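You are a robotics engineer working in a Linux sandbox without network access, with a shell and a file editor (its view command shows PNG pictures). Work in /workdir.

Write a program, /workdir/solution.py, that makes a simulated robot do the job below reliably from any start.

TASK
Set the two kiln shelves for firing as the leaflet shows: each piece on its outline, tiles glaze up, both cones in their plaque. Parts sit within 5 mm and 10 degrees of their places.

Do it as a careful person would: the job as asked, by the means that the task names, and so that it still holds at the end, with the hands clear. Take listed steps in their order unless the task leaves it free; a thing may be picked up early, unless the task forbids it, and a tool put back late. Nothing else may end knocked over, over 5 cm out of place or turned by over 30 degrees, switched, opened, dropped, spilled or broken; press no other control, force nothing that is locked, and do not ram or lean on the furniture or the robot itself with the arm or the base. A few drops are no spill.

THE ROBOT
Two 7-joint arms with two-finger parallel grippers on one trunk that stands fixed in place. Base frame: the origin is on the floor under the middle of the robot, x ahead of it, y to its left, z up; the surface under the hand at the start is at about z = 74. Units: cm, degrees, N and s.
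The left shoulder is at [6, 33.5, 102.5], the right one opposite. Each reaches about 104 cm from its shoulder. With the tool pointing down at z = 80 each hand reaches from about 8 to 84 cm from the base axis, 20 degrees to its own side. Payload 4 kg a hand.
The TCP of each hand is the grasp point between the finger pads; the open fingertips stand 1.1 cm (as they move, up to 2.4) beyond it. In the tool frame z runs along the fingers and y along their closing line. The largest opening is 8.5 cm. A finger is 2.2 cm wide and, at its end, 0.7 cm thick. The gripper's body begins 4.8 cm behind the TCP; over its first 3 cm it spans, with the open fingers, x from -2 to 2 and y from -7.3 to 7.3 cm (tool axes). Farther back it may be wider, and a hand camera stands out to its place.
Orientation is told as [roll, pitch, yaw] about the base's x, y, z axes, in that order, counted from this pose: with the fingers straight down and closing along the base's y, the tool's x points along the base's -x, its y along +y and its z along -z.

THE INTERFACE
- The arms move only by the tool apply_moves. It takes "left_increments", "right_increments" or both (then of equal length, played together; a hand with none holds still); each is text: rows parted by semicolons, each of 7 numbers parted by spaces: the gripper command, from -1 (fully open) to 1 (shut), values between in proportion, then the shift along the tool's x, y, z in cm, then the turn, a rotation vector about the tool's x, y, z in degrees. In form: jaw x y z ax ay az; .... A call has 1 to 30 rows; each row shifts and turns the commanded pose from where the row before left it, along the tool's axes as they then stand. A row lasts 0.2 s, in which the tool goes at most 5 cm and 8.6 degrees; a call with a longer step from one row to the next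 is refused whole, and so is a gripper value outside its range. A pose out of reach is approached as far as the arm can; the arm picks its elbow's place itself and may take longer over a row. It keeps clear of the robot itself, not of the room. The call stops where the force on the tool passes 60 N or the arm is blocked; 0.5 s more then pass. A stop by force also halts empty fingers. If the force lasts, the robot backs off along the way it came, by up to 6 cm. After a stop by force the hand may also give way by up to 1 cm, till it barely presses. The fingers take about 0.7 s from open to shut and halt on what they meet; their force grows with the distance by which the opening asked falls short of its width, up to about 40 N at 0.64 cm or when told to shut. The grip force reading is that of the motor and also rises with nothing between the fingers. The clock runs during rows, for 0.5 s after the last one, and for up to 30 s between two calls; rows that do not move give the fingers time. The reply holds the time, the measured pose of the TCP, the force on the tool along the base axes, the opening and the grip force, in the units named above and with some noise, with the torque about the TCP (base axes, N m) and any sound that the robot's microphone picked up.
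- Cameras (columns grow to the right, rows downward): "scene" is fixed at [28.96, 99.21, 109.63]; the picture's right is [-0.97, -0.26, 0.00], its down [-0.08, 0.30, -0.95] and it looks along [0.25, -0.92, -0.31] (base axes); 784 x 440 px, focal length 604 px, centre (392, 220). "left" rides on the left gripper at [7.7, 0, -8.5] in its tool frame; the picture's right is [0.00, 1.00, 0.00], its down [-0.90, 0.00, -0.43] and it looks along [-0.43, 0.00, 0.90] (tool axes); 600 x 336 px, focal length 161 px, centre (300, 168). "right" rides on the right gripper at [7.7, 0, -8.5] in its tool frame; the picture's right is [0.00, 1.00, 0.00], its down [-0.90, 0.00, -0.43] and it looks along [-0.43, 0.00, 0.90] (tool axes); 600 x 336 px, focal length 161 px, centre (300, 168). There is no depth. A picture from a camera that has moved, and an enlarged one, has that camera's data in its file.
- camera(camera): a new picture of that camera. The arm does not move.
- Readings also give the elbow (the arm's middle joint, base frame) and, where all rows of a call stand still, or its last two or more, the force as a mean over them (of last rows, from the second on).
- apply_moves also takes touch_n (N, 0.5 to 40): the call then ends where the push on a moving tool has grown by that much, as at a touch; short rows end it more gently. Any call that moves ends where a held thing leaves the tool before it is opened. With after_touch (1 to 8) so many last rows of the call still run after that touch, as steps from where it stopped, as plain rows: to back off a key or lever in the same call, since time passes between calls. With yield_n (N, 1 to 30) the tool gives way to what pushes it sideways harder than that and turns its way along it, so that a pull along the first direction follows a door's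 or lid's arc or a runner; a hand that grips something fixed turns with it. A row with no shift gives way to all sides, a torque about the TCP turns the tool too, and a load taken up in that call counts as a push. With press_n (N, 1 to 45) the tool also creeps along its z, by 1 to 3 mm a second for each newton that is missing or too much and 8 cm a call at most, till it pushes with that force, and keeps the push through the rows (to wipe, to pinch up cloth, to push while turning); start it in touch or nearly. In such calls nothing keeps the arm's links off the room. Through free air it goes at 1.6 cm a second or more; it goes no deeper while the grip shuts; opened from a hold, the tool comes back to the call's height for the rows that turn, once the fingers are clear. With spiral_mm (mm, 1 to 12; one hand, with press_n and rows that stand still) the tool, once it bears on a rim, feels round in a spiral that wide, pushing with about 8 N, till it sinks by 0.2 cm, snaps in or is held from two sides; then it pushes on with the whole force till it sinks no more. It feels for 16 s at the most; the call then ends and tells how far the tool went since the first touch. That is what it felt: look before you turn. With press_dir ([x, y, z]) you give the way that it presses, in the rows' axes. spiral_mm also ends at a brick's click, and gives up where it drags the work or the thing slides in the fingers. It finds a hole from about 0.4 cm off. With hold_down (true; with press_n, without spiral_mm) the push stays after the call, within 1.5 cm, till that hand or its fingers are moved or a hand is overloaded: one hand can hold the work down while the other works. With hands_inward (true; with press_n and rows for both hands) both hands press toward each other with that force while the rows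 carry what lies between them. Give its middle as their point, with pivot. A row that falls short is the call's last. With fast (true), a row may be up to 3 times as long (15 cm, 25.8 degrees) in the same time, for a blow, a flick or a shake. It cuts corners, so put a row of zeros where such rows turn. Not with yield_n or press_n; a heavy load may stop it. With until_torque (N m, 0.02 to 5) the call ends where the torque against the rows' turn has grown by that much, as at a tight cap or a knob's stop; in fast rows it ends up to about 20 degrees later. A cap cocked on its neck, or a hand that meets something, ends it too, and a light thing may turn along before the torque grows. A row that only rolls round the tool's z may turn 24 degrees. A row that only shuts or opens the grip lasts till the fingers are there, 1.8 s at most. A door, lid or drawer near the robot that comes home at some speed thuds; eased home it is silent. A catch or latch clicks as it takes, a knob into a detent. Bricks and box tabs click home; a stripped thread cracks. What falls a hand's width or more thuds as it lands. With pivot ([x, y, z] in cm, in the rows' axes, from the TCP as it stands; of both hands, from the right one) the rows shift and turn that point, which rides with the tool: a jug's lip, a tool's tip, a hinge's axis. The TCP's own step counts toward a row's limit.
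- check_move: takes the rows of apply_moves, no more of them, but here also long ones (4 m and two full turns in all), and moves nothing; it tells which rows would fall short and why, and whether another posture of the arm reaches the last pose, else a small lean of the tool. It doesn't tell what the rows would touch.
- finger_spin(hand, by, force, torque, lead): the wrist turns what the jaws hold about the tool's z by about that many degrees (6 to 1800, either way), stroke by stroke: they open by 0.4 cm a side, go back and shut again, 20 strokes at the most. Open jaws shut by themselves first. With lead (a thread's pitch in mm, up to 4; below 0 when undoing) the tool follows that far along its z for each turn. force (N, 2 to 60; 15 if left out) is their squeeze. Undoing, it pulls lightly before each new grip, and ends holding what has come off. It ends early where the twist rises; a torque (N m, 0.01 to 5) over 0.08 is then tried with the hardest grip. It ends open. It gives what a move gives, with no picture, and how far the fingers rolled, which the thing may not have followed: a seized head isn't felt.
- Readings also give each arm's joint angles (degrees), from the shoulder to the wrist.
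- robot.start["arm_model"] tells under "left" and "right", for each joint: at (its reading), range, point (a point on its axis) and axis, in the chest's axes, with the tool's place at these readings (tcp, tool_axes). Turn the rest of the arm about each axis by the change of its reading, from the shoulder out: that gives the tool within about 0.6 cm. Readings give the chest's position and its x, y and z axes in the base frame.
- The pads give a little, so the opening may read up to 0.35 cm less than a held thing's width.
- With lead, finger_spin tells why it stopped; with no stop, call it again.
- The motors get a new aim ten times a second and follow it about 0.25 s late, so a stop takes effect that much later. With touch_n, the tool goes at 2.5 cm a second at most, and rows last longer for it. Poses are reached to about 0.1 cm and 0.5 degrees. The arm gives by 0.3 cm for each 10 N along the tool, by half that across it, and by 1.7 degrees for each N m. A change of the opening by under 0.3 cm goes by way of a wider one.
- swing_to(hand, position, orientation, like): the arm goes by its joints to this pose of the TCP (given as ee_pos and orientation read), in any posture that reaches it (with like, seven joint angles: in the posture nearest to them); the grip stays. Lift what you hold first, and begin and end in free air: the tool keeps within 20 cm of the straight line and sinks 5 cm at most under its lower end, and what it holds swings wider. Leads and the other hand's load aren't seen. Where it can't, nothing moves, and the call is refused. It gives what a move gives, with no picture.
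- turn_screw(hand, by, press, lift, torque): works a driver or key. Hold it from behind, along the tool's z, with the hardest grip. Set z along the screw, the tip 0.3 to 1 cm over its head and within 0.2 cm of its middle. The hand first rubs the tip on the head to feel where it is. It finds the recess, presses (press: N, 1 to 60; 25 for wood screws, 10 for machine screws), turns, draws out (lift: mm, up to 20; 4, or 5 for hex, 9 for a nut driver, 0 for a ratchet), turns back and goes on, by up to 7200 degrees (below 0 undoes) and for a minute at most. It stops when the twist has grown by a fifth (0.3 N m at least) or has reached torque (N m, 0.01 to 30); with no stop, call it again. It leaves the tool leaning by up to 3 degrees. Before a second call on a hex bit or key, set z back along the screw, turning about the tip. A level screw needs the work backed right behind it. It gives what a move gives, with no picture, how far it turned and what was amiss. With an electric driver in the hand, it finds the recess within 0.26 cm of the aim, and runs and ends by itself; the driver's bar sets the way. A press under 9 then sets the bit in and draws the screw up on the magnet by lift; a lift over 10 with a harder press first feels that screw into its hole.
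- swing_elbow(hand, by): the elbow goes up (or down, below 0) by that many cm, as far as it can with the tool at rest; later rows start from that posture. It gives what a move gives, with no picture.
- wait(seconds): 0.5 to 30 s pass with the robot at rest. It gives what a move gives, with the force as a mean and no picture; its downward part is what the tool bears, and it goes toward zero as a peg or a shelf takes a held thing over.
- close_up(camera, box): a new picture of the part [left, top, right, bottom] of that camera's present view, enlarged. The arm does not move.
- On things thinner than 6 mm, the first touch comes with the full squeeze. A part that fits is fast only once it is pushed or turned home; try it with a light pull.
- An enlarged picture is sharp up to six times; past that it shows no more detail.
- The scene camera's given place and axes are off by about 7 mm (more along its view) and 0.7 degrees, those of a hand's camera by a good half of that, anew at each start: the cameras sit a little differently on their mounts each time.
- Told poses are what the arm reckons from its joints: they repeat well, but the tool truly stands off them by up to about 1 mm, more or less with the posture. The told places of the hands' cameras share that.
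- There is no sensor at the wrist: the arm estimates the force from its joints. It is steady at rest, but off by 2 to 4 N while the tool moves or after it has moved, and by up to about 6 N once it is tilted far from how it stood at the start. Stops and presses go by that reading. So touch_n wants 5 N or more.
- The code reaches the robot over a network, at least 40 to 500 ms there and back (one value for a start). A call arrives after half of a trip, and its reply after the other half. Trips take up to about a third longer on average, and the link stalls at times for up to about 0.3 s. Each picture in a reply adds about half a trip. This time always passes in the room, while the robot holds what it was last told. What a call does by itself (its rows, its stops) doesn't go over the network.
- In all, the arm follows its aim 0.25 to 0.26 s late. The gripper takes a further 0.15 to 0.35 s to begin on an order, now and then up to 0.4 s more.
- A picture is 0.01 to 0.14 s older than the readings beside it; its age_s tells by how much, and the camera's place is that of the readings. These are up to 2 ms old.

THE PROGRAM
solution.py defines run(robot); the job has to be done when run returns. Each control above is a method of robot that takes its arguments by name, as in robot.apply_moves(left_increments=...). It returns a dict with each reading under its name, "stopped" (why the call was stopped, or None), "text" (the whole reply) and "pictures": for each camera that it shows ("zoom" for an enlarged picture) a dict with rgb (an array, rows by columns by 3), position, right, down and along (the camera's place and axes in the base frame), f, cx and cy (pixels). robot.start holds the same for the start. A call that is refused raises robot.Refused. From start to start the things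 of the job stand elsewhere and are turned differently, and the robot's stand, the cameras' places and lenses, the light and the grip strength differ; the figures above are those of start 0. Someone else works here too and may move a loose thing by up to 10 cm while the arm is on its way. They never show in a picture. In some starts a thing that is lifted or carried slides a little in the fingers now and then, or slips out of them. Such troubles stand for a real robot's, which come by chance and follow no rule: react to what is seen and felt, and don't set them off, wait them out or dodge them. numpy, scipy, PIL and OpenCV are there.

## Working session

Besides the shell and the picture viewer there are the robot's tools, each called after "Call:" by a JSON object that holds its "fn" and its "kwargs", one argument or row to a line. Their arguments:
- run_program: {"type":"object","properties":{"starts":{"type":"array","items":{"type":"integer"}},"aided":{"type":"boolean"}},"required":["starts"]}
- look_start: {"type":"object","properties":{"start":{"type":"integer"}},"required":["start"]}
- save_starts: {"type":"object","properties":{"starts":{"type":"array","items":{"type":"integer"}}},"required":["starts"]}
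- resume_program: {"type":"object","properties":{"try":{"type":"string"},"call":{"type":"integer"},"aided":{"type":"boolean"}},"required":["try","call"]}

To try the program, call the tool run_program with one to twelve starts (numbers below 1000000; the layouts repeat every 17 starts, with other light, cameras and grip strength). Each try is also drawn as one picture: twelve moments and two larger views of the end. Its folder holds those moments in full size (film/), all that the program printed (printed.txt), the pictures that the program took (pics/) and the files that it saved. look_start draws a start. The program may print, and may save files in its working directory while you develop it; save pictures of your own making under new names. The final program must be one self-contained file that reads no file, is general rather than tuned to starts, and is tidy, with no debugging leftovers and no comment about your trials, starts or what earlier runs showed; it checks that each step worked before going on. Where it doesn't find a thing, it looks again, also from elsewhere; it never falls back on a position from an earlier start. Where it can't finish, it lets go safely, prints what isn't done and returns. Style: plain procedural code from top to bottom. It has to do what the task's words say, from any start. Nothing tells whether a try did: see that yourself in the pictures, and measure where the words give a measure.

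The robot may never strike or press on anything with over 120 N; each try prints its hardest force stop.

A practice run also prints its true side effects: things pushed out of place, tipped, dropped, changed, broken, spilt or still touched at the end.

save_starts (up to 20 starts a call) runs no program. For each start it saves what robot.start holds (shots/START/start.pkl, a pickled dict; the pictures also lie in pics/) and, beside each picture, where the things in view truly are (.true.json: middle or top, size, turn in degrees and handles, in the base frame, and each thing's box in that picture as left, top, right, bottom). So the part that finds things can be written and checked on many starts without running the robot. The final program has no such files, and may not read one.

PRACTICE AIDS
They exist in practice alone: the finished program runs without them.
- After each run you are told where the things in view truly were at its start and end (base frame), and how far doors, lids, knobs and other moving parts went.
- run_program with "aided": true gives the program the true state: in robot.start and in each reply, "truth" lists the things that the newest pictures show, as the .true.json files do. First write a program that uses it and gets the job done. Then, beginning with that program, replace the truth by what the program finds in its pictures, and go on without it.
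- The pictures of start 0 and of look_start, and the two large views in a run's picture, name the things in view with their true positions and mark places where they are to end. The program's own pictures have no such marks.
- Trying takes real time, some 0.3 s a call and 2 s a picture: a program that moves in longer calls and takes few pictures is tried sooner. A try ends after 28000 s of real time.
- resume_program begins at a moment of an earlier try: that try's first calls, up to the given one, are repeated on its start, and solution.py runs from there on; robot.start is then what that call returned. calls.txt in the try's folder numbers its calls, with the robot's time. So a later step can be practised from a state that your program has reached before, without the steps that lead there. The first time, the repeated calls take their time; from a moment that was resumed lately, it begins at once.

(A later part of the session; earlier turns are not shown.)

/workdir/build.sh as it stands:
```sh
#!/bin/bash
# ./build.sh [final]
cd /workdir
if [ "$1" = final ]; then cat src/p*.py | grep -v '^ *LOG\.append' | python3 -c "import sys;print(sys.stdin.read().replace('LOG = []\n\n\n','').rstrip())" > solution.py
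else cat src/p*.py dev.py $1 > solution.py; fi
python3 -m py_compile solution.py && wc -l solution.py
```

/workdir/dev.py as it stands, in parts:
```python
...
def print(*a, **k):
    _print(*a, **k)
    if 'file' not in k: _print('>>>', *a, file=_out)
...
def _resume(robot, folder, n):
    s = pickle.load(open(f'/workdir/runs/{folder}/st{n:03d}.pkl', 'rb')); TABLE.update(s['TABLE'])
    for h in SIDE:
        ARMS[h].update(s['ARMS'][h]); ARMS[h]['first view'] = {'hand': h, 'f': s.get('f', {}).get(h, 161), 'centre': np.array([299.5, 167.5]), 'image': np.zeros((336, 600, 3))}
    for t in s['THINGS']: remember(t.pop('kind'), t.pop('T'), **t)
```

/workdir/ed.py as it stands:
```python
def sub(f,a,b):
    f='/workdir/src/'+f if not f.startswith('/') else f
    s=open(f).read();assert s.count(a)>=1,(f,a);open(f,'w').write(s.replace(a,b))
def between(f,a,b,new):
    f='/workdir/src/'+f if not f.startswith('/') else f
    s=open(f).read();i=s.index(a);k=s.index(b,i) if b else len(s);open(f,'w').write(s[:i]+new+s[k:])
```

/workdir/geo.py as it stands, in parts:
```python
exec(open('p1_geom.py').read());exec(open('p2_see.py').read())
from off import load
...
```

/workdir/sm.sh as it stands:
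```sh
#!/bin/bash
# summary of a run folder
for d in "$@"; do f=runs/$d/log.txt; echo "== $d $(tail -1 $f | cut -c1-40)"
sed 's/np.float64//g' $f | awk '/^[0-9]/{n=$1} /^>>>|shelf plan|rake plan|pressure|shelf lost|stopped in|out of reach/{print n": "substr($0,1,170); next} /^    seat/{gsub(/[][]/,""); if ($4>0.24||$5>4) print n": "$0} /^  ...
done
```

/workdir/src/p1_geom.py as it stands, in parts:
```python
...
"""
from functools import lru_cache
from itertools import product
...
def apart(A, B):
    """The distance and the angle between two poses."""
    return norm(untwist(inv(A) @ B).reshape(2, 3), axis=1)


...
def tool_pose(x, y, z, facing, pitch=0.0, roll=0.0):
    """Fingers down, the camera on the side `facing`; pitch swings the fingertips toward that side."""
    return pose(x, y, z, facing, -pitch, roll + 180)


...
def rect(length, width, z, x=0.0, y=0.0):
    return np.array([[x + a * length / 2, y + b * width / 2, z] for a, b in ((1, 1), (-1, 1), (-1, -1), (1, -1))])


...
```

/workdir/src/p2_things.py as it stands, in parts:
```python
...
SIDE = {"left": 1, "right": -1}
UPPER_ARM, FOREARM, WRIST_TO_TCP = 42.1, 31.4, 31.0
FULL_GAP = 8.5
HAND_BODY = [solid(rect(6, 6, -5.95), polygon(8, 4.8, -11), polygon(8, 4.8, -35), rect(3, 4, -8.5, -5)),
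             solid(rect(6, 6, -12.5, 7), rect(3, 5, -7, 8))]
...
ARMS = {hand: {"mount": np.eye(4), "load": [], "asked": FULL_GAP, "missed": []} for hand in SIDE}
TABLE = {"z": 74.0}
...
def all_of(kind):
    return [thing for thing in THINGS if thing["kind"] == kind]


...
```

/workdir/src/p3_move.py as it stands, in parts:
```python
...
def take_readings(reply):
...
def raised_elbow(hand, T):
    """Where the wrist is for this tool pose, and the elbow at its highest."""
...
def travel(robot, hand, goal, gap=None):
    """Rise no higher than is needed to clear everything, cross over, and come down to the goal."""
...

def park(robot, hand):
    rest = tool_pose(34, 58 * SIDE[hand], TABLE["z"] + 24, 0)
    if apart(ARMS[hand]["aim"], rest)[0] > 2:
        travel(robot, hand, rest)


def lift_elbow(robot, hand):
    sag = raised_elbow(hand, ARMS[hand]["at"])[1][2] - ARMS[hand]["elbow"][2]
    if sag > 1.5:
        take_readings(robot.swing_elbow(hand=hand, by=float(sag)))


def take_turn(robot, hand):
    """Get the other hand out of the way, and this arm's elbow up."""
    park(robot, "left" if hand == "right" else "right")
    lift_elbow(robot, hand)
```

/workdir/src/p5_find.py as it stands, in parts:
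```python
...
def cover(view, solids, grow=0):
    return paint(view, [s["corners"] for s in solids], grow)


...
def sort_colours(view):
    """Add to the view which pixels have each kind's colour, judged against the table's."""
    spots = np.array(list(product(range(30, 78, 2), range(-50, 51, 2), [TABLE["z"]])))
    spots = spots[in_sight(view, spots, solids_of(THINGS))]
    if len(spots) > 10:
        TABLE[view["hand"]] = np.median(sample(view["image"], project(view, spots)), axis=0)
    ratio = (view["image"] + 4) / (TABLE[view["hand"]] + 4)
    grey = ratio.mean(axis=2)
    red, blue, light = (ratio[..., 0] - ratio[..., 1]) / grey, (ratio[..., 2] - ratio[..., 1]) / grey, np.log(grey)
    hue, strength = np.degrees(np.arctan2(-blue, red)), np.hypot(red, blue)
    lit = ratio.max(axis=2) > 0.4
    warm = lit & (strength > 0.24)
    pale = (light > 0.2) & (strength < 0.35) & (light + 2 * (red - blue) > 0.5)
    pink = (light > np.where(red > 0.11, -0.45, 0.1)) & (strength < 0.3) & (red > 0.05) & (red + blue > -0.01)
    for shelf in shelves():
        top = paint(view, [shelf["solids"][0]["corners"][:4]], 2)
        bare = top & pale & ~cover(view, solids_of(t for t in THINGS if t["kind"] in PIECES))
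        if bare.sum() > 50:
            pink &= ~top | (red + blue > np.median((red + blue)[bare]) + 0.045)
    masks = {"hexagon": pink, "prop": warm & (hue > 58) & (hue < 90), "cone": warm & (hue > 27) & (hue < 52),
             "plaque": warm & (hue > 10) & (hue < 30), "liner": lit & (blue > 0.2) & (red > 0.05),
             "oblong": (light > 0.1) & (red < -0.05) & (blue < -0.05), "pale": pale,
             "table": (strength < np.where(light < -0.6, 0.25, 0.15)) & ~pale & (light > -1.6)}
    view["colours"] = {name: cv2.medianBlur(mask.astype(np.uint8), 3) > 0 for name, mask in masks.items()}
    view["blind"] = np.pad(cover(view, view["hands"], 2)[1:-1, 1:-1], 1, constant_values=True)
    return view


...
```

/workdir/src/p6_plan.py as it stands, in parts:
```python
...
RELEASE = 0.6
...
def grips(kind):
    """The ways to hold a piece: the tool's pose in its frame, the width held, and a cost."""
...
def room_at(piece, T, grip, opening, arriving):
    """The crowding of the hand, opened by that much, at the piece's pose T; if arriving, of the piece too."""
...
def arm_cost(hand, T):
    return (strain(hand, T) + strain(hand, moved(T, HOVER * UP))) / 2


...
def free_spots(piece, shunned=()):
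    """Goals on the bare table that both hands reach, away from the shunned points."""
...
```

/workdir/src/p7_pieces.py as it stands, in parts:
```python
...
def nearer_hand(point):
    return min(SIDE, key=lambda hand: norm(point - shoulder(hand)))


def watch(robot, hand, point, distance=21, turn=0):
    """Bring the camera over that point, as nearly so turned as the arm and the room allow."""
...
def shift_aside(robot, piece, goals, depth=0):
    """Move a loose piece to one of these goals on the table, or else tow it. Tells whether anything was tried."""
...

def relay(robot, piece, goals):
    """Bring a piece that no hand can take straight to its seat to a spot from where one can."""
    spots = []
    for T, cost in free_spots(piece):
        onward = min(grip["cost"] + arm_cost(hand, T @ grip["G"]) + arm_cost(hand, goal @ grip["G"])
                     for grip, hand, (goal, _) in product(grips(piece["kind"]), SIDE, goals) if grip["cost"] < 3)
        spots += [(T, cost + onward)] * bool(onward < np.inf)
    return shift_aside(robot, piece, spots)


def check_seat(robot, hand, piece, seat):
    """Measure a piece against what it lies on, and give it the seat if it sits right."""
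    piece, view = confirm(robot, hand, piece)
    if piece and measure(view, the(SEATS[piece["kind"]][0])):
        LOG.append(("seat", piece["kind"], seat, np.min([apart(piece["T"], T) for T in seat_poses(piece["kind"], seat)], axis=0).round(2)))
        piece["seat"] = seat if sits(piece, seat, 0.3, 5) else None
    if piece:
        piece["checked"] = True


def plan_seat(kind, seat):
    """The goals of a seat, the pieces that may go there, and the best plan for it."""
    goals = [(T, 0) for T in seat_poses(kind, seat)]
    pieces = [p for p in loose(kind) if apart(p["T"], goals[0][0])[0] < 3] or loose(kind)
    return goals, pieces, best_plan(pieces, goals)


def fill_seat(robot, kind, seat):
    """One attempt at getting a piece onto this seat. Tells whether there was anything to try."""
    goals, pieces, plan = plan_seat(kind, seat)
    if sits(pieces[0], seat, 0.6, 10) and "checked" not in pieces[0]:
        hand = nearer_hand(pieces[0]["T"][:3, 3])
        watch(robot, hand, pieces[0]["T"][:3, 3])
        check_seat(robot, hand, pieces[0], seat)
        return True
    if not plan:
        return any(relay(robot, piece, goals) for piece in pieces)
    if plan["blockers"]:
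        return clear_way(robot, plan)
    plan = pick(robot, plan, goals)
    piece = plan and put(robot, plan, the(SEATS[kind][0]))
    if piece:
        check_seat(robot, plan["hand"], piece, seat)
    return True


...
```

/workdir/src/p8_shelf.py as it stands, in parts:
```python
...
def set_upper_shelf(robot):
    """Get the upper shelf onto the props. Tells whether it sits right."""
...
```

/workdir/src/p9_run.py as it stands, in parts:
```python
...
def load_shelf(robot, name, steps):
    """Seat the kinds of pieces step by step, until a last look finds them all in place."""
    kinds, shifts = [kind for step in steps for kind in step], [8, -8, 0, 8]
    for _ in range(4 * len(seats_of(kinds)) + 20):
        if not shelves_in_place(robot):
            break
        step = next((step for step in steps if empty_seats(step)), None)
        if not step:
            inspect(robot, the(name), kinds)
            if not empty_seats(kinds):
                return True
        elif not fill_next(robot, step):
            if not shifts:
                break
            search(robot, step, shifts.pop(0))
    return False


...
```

View /workdir/my/m.png

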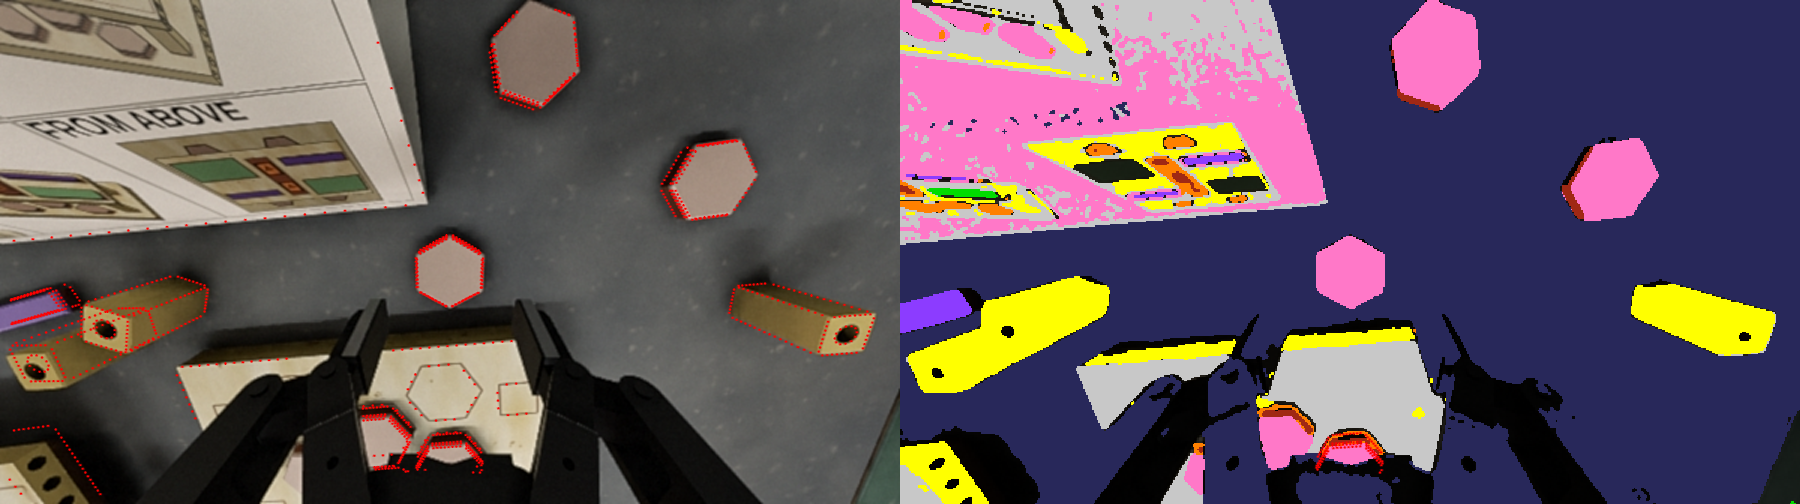

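View /workdir/runs/025_start22/film.png

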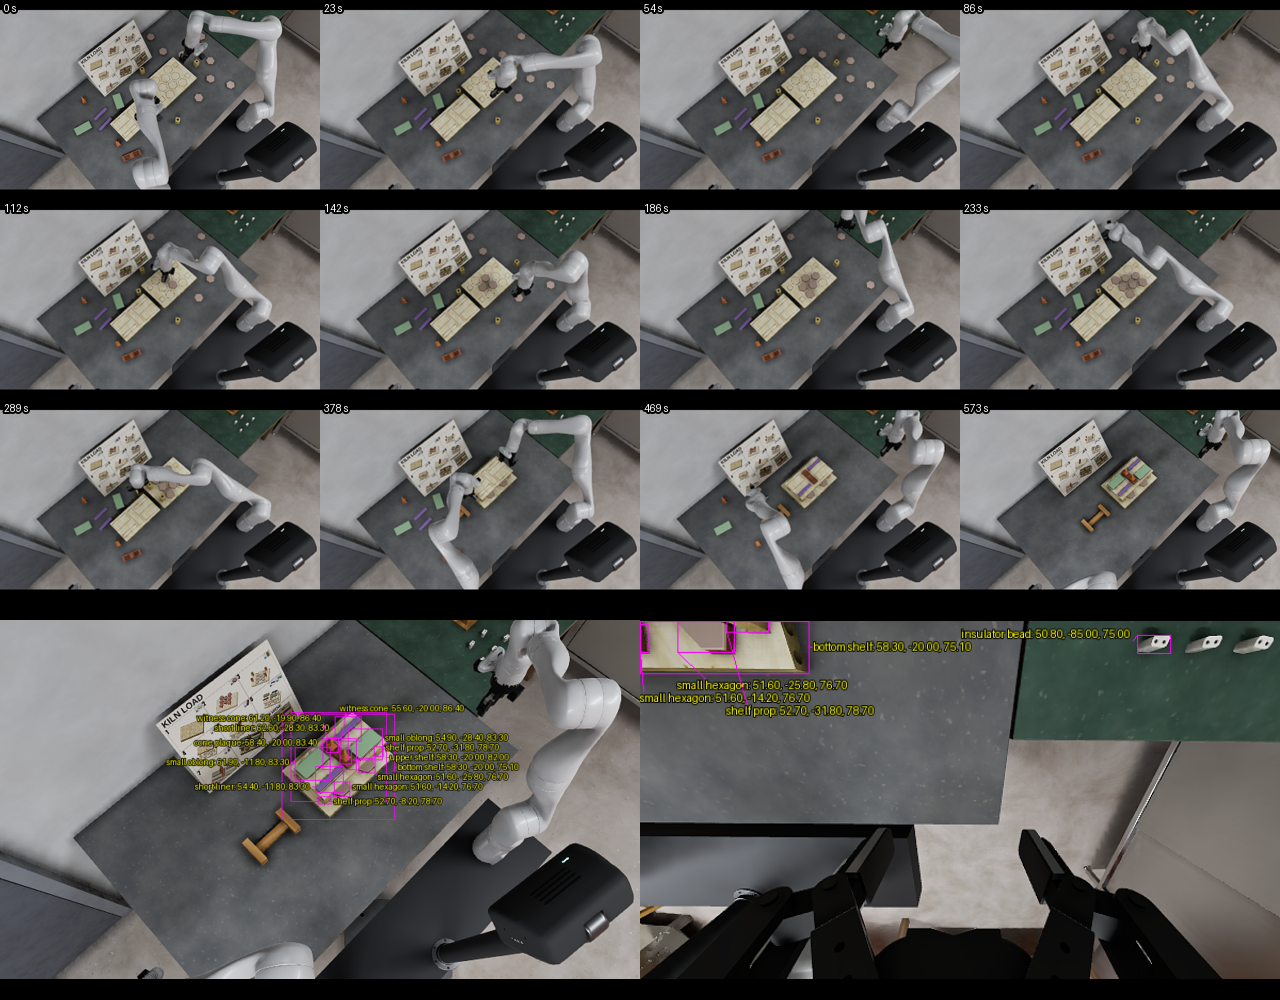

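```bash
cd /workdir; cat > e1.py <<'EOF'
from ed import *
between('p3_move.py','def park(robot, hand):',None,'''def lift_elbow(robot, hand):
    sag = raised_elbow(hand, ARMS[hand]["at"])[1][2] - ARMS[hand]["elbow"][2]
    if sag > 1.5:
        take_readings(robot.swing_elbow(hand=hand, by=float(sag)))


def twisted(hand):
    """Whether the arm has drifted into a posture that leaves its joints little room."""
    joints = np.array(ARMS[hand]["joints"])
    return joints[1] < 0 or np.abs(joints[[0, 2, 4]]).max() > 105


def park(robot, hand):
    """Bring the hand to its place at the side, with the arm in its easy posture."""
    arm, rest = ARMS[hand], tool_pose(45, 62 * SIDE[hand], TABLE["z"] + 24, 0)
    if apart(arm["aim"], rest)[0] > 2:
        lift_elbow(robot, hand)
        travel(robot, hand, rest)
    if twisted(hand) and arm["at"][2, 3] > TABLE["z"] + 18:
        with suppress(robot.Refused):
            take_readings(robot.swing_to(hand=hand, position=rest[:3, 3].tolist(), orientation=[0, 0, 180], like=EASY_POSTURE))
            arm.update(aim=arm["at"], missed=[])


def take_turn(robot, hand):
    """Get the other hand out of the way, and this arm's elbow up."""
    park(robot, "left" if hand == "right" else "right")
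    if twisted(hand):
        park(robot, hand)
    lift_elbow(robot, hand)


''')
sub('p1_geom.py','from functools import lru_cache','from contextlib import suppress\nfrom functools import lru_cache')
sub('p2_things.py','FULL_GAP = 8.5\n','EASY_POSTURE = [-36, 27, 0, 84, 0, 69, 36]\nFULL_GAP = 8.5\n')
sub('p2_things.py','rect(6, 6, -5.95)','rect(6, 6, -5.85)')
sub('p5_find.py','''    view["blind"] = np.pad(cover(view, view["hands"], 2)[1:-1, 1:-1], 1, constant_values=True)''',
'''    hands = cover(view, view["hands"], 2) | (cover(view, view["hands"], 14) & (light < -1.3))
    view["blind"] = np.pad(hands[1:-1, 1:-1], 1, constant_values=True)''')
between('p7_pieces.py','def relay(robot','def check_seat','''def relay(robot, piece, goals):
    """Bring a piece that no hand can take straight to its seat to a spot from where one can."""
    ways = [(hand, grip["G"], grip["cost"] + arm_cost(hand, goal @ grip["G"]) + room_at(piece, goal, grip, RELEASE, True)[0])
            for grip, hand, (goal, _) in product(grips(piece["kind"]), SIDE, goals) if grip["cost"] < 3]
    spots = [(T, cost + min(arm_cost(hand, T @ G) + onward for hand, G, onward in ways)) for T, cost in free_spots(piece)]
    spots = [(T, cost) for T, cost in spots if cost < np.inf]
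    return bool(spots) and shift_aside(robot, piece, spots)


''')
between('p7_pieces.py','def plan_seat','def plan_seat','''def review(robot, piece, seat):
    """Go and see whether this piece sits right on that seat."""
    hand = nearer_hand(piece["T"][:3, 3])
    watch(robot, hand, piece["T"][:3, 3])
    check_seat(robot, hand, piece, seat)


''')
sub('p7_pieces.py','''        hand = nearer_hand(pieces[0]["T"][:3, 3])
        watch(robot, hand, pieces[0]["T"][:3, 3])
        check_seat(robot, hand, pieces[0], seat)
''','''        review(robot, pieces[0], seat)
''')
sub('p9_run.py','''        if not step:
''','''        doubted = [piece for kind in kinds for piece in all_of(kind) if piece["lost"] and piece["seat"] is not None]
        if doubted:
            review(robot, doubted[0], doubted[0]["seat"])
        elif not step:
''')
sub('/workdir/dev.py','> 900','> 650')
EOF
python3 e1.py; grep -n "def check_seat" -A 12 src/p7_pieces.py; cat > x1.py <<'EOF'
def _run(robot):
    _resume(robot,'024_start19',242)
    take_readings(robot.start)
    for a in ARMS.values(): a['aim']=a['at']
    ok=set_upper_shelf(robot) and load_shelf(robot, "upper shelf", [["plaque"], ["liner", "oblong"], ["cone"]])
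    for hand in SIDE: park(robot, hand)
    print(ok)
EOF
./lg.sh 024_start19 236 248 150; sed -n 238,246p runs/024_start19/calls.txt | cut -c1-120
```

```text
312:def check_seat(robot, hand, piece, seat):
313-    """Measure a piece against what it lies on, and give it the seat if it sits right."""
314-    piece, view = confirm(robot, hand, piece)
315-    if piece and measure(view, the(SEATS[piece["kind"]][0])):
316-        LOG.append(("seat", piece["kind"], seat, np.min([apart(piece["T"], T) for T in seat_poses(piece["kind"], seat)], axis=0).round(2)))
317-        piece["seat"] = seat if sits(piece, seat, 0.3, 5) else None
318-    if piece:
319-        piece["checked"] = True
320-
321-
322-def review(robot, piece, seat):
323-    """Go and see whether this piece sits right on that seat."""
324-    hand = nearer_hand(piece["T"][:3, 3])
236 380.9 left n21 [33.82, 58.03, 98.08] [0.1, -0.1, -179.9] gap 3.40 F[-0.1, -1.1, -0.3]  
237 swing_elbow  384.2  
238 389.1 right n16 [46.79, -4.9, 92.58] [0.1, 11.6, 166.5] gap 8.47 F[0.7, 0.0, 1.4]  ['right hand out of reach, approached as far as the arm can: ro
239 camera right   
240 close_up right   
241 swing_elbow  390.6  ['right hand out of reach, approached as far as the arm can: row 1']
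242 394.4 right n16 [50.13, -10.39, 92.58] [0.3, 12.0, -103.7] gap 8.47 F[2.0, -0.1, 1.9]  
243 camera right   
244 close_up right   
    inspect hexagon 0 0.85 False [0.06 0.53]
    inspect hexagon 1 0.87 False [0.15 0.28]
    inspect hexagon 2 0.74 False [0.07 0.  ]
    inspect hexagon 3 0.89 False [0.13 0.56]
    inspect hexagon 4 0.64 False [0.15 0.08]
    inspect hexagon 5 0.72 False [0.24 0.16]
    inspect hexagon 6 0.59 False [0.02 2.14]
    inspect hexagon 7 0.73 False [0.25 0.21]
    inspect prop 0 0.81 False [0.23 0.51]
    inspect prop 1 0.75 False [0.19 0.44]
    inspect prop 2 0.79 False [0.11 0.18]
    inspect prop 3 0.83 False [0.07 0.03]
THINGS bottom shelf [51.4 -5.7 73.9] 1; leaflet [79.8 13.3 74. ] 0; upper shelf [51.  33.5 77.5] 97; wall [79.8 13.3 74. ] 0; stand [51.  33.5 74. ] 9
  shelf plan 1.16s ((1, 0, 1, -1), (13.7), (19.6), [(0, 4, [15.2, -0.1, 0.3, 180.0, 12.0, -9.0], []), (180, 5, [-15.1, 0.0, 0.1, 180.0, -7.0, 0.0], []
245 401.4 right n16 [33.93, -57.98, 97.94] [0.1, 0.2, 180.0] gap 8.47 F[0.9, 0.7, 0.5]  
246 swing_elbow  404.7  
247 410.1 right n22 [48.21, -1.53, 93.52] [-0.4, -5.2, 118.3] gap 5.00 F[0.9, -2.2, 0.4]  ['right hand out of reach, approached as far as the arm can:
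  shelf plan 1.15s ((0, 0, -1, 1), (14.8), (23.9), [(0, 4, [15.1, 0.1, 0.5, 0.0, -2.0, -9.0], []), (180, 5, [-15.1, 0.0, -0.0, -0.0, 12.0, 0.0], [])])
248 412.2 right n17 [48.36, -1.68, 95.73] [-0.4, -5.1, 118.3] gap 5.00 F[0.5, -0.3, 0.2]  ['right hand out of reach, approached as far as the arm can:
238 389.1 s apply_moves
239 389.2 s camera
240 389.5 s close_up
241 390.6 s swing_elbow
242 394.4 s apply_moves
243 394.6 s camera
244 394.9 s close_up
245 401.4 s apply_moves
246 404.7 s swing_elbow
```

```bash
cd /workdir; sed -i "s/'024_start19',242/'024_start19',243/" x1.py; ./build.sh x1.py
```

```text
1705 solution.py
```

Call:
{"fn": "resume_program", "kwargs": {
  "try": "024_start19",
  "call": 242
}}

```text
start 19: the program ran to its end; ended at 942 s after 301 calls; force stops 0; side effects: none; picture: runs/027_start19/film.png
truly, at the start (base frame, cm): bottom shelf middle [51.4, -5.8, 75.1], turned 2.0 degrees; upper shelf middle [51.0, 33.6, 78.2], turned -83.0 degrees; small hexagon middle [51.7, -27.2, 74.5], turned 0.0 degrees; small hexagon middle [61.2, -44.5, 74.5], turned -150.0 degrees; small hexagon middle [41.6, -25.5, 74.5], turned -4.0 degrees; small hexagon middle [49.1, -38.9, 74.5], turned -39.0 degrees; small hexagon middle [85.3, -37.4, 74.5], turned 17.0 degrees; small hexagon middle [63.1, -28.4, 74.5], turned -97.0 degrees; small hexagon middle [86.4, -15.4, 74.5], turned -98.0 degrees; small hexagon middle [76.5, -25.6, 74.5], turned -87.0 degrees; shelf prop middle [71.8, 2.3, 76.5], turned -114.0 degrees; shelf prop middle [61.8, 11.8, 76.5], turned 133.0 degrees; shelf prop middle [71.5, -13.8, 76.5], turned 158.0 degrees; shelf prop middle [42.8, 12.5, 76.5], turned 125.0 degrees; small oblong middle [67.0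, 22.7, 74.5], turned 126.0 degrees; short liner middle [76.3, 28.6, 74.5], turned -89.0 degrees
truly, at the end (base frame, cm): bottom shelf middle [51.4, -5.8, 75.1], turned 2.0 degrees; upper shelf middle [51.5, -5.8, 82.0], turned 2.0 degrees; small hexagon middle [56.9, 1.2, 76.7], turned -58.0 degrees; small hexagon middle [45.6, -5.9, 76.7], turned -58.0 degrees; small hexagon middle [45.5, 0.7, 76.7], turned 122.0 degrees; small hexagon middle [51.5, -9.0, 76.7], turned -58.0 degrees; small hexagon middle [45.9, -12.6, 76.7], turned -178.0 degrees; small hexagon middle [57.5, -12.2, 76.7], turned -178.0 degrees; shelf prop middle [39.8, -11.8, 78.7], turned -178.0 degrees; small oblong middle [42.9, -2.8, 83.3], turned -177.0 degrees; short liner middle [59.6, -1.5, 83.3], turned 3.0 degrees; witness cone middle [51.3, -8.5, 86.4], turned 5.0 degrees; small oblong middle [59.7, -9.2, 83.3], turned 2.0 degrees; short liner middle [43.6, -10.4, 83.3], turned 3.0 degrees; witness cone middle [51.0, -2.9, 86.4], turned 4.0 degrees; cone plaque middle [51.2, -5.7, 83.4], turned -176.0 degrees
True
```

```bash
cd /workdir; d=$(ls runs | tail -1); ./sm.sh $d; sed 's/np.float64//g' runs/$d/log.txt | head -24 | cut -c1-220
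```

```text
== 027_start19 real 719.5139772891998 cpu 36.215675109
:   shelf plan 1.44s ((1, 0, 1, -1), (13.5), (19.4), [(0, 4, [15.2, -0.1, 0.3, 180.0, 12.0, -9.0], []), (180, 5, [-15.1, 0.0, 0.1, 180.0, -7.0, 0.0], [])])
14:     pressure 17.957057134591867 every row is in reach
31: 31 apply_moves  460.5 right n19 [67.16, -4.97, 91.88] [-0.6, -7.0, -177.6] gap 5.00 F[2.0, 0.1, 0.4] j[23, 73, -5, 4, 2, 110, -22]  ['right hand out of reach, approached 
37: 37 apply_moves  477.7 left n30 [50.29, -1.89, 86.94] [0.1, 0.3, 105.2] gap 3.40 F[-1.2, 0.2, 0.3] j[43, 43, 9, 76, -7, 61, 42]  ['left hand out of reach, approached as fa
42: 42 apply_moves  486.4 right n18 [67.07, -5.03, 92.46] [-0.6, -6.9, -177.6] gap 5.00 F[0.6, -0.5, 0.5] j[23, 73, -6, 2, 3, 111, -22]  ['right hand out of reach, approached
48: 48 apply_moves  497.8 left n14 [49.25, -2.59, 88.61] [0.0, 0.0, 100.0] gap 3.40 F[-1.6, -0.5, -0.2] j[45, 42, 10, 76, -7, 63, 46]  ['left hand out of reach, approached as
53: 53 apply_moves  506.9 right n18 [66.99, -5.07, 93.14] [-0.7, -6.7, -177.7] gap 5.00 F[0.9, -0.3, 1.0] j[23, 73, -6, 1, 3, 112, -22]  ['right hand out of reach, approached
59: 59 apply_moves  518.3 left n14 [49.09, -2.66, 88.5] [0.0, 0.0, 100.4] gap 3.40 F[-1.4, -0.4, 0.2] j[44, 42, 9, 76, -7, 63, 45]  ['left hand out of reach, approached as fa
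64: 64 apply_moves  527.4 right n17 [66.9, -5.1, 93.72] [-0.7, -6.6, -177.6] gap 5.00 F[1.4, -0.8, -0.6] j[23, 72, -6, 1, 3, 112, -22]  ['right hand out of reach, approached 
70: 70 apply_moves  538.7 left n14 [49.19, -2.72, 88.57] [-0.1, 0.1, 100.0] gap 3.40 F[-0.7, -0.9, -0.4] j[45, 42, 10, 76, -8, 63, 46]  ['left hand out of reach, approached a
75: 75 apply_moves  548.0 right n17 [66.85, -5.12, 94.24] [-0.8, -6.4, -177.7] gap 5.00 F[0.9, -0.2, 0.5] j[23, 72, -6, 1, 3, 113, -22]  ['right hand out of reach, approached
81: 81 apply_moves  559.2 left n14 [49.15, -2.61, 88.52] [0.2, -0.2, 100.3] gap 3.40 F[-0.4, 0.8, -1.1] j[46, 42, 12, 76, -9, 64, 47]  ['left hand out of reach, approached as
83: 83 apply_moves  564.3 left n1 [33.99, 17.96, 76.49] [0.3, 0.0, 150.1] gap 3.40 F[0.0, -0.8, 2.7] j[38, 34, 13, 131, -26, 18, 28] stopped in row 1 (left hand): the force o
86: 86 apply_moves  568.7 right n17 [66.78, -5.16, 94.66] [-0.8, -6.3, -177.7] gap 5.00 F[0.1, -0.8, 1.2] j[23, 71, -6, 1, 2, 113, -22]  ['right hand out of reach, approached
92: 92 apply_moves  579.9 left n14 [49.12, -2.66, 88.48] [-0.1, 0.0, 100.3] gap 3.40 F[-1.5, 0.6, 0.5] j[46, 42, 12, 76, -9, 63, 47]  ['left hand out of reach, approached as 
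97: 97 apply_moves  588.6 right n17 [66.77, -5.17, 95.06] [-0.9, -6.1, -177.7] gap 5.00 F[1.5, 0.0, 0.6] j[23, 71, -6, 1, 2, 113, -22]  ['right hand out of reach, approached 
103: 103 apply_moves  599.8 left n14 [49.11, -2.66, 88.52] [0.0, -0.1, 100.2] gap 3.40 F[-1.0, -0.1, -0.8] j[47, 42, 14, 76, -10, 63, 48]  ['left hand out of reach, approached
108: 108 apply_moves  608.8 right n17 [66.66, -5.2, 95.5] [-0.9, -6.0, -177.7] gap 5.00 F[1.0, -0.7, 0.4] j[23, 70, -6, 2, 2, 113, -22]  ['right hand out of reach, approached 
114: 114 apply_moves  620.2 left n14 [49.1, -2.42, 88.56] [0.1, 0.0, 100.6] gap 3.40 F[-1.1, 0.6, -1.1] j[47, 42, 14, 76, -11, 63, 48]  ['left hand out of reach, approached as
119: 119 apply_moves  628.9 right n17 [66.63, -5.2, 95.79] [-1.0, -5.9, -177.7] gap 5.00 F[1.2, -0.1, 0.0] j[23, 70, -6, 1, 2, 114, -22]  ['right hand out of reach, approached
125: 125 apply_moves  640.3 left n14 [49.17, -2.61, 88.6] [0.1, 0.0, 100.3] gap 3.40 F[-1.8, -0.1, -0.1] j[48, 42, 16, 76, -12, 64, 49]  ['left hand out of reach, approached a
130: 130 apply_moves  649.1 right n17 [66.54, -5.27, 96.15] [-1.0, -5.9, -177.7] gap 5.00 F[0.6, 0.6, -0.1] j[23, 70, -6, 1, 2, 114, -22]  ['right hand out of reach, approache
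136: 136 apply_moves  660.1 left n14 [49.08, -2.52, 88.53] [0.0, -0.1, 100.5] gap 3.40 F[-2.2, -0.5, -0.7] j[49, 42, 17, 76, -13, 64, 49]  ['left hand out of reach, approached
141: 141 apply_moves  669.0 right n17 [66.48, -5.28, 96.51] [-1.1, -5.7, -177.7] gap 5.00 F[1.0, 0.3, 0.0] j[23, 70, -5, 1, 2, 114, -22]  ['right hand out of reach, approached
147: 147 apply_moves  683.7 left n14 [49.92, -3.91, 88.57] [-0.1, 0.1, 97.1] gap 3.40 F[-1.7, 0.5, -0.8] j[15, 56, -56, 71, 45, 76, 14]  ['left hand out of reach, approached a
223:     lowered to -0.06  0.02  0.26
247:     in hand cone -0.27 -0.07  0.41 -0.03 -3.88 -0.01 0.99
263:     in hand cone  0.26 -0.07  0.05  0.01 -3.61  0.03 0.95
265:     lowered to  0.05 -0.07  0.44
269:     lowered to  0.06 -0.05  0.42
273:     lowered to  0.02 -0.09  0.42
275: 275 apply_moves  898.5 left n1 [45.98, 14.99, 77.85] [-0.1, 0.1, 150.2] gap 2.20 F[-1.4, -1.1, 2.3] j[39, 40, 21, 108, -24, 36, 27] stopped in row 1 (left hand): the forc
284:     in hand cone  0.17 -0.07  0.58 -0.06 -5.12  0.07 0.92
301: >>> True
  shelf plan 1.44s ((1, 0, 1, -1), (13.5), (19.4), [(0, 4, [15.2, -0.1, 0.3, 180.0, 12.0, -9.0], []), (180, 5, [-15.1, 0.0, 0.1, 180.0, -7.0, 0.0], [])])
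1 apply_moves  397.9 left n7 [44.99, 62.01, 97.93] [-0.1, 0.1, -179.8] gap 3.40 F[-0.8, -1.7, -0.2] j[-26, 27, 17, 84, -8, 70, 44]  
2 swing_elbow  401.1  
3 apply_moves  404.9 right n16 [45.09, -62.05, 97.92] [0.0, 0.1, -179.9] gap 8.47 F[0.5, -0.3, 0.2] j[122, -30, 150, 84, 15, 70, 26]  
4 swing_to  412.6  
5 apply_moves  418.6 right n22 [53.31, 17.84, 85.37] [0.2, -7.3, 97.2] gap 5.00 F[1.1, -0.6, 0.6] j[47, 60, 9, 44, -14, 73, -122]  
6 apply_moves  423.1 left n17 [49.01, 49.31, 85.4] [9.1, 12.0, 97.3] gap 4.01 F[-0.8, -0.5, 0.0] j[-31, 41, -8, 86, -4, 65, 110]  
7 camera left   
    measure plaque [32.73 51.13 73.94] [0.11 0.42 0.67]
    measure cone [48.43 54.32 73.94] [0.05 0.74 0.88]
8 camera right   
9 camera left   
10 camera right   
    see shelf [ 0.02 -0.03 -0.11 -0.05 -0.14 -0.48] 0.95
11 apply_moves  428.3 left n5 [49.2, 49.35, 77.82] [8.7, 11.8, 96.7] gap 4.01 F[-2.4, -1.3, 0.6] j[-30, 48, -6, 89, -4, 55, 112]  
12 apply_moves  432.4 right n5 [53.11, 17.86, 77.69] [0.2, -7.3, 96.7] gap 5.00 F[1.4, -1.2, 0.9] j[47, 64, 7, 49, -14, 63, -122]  
13 apply_moves  434.8 left n9 [49.31, 48.66, 77.77] [8.9, 11.0, 97.3] gap 4.01 F[-2.9, 16.6, -1.6] j[-29, 48, -6, 90, -4, 54, 110] right n9 [53.27, 18.63, 77.7] [0.1, -6.5, 96.9] gap 5.07 F[-0.5, -19.3, 4.8] j[48, 66, 7,
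14 check_move    ['every row is in reach']
    pressure 17.957057134591867 every row is in reach
15 apply_moves  437.2 left n8 [49.33, 48.61, 84.67] [9.0, 11.0, 97.4] gap 4.01 F[-2.4, 15.3, -4.4] j[-29, 41, -7, 87, -4, 64, 109] right n8 [53.29, 18.56, 83.99] [-0.1, -6.1, 96.9] gap 5.00 F[2.2, -17.6, -5.2] j[48, 62, 
16 camera left   
17 camera right   
    see shelf [-0.05 -0.12 -0.4   0.07 -1.42  0.29] 0.99
18 apply_moves  444.2 left n30 [36.84, 8.34, 84.08] [8.3, 11.7, 160.9] gap 4.01 F[-16.7, 5.6, -4.0] j[40, 23, 7, 127, -26, 18, 10] right n30 [65.44, -1.49, 85.36] [-0.4, -4.7, 160.8] gap 5.00 F[17.6, -5.6, -2.1] j[26, 64
```

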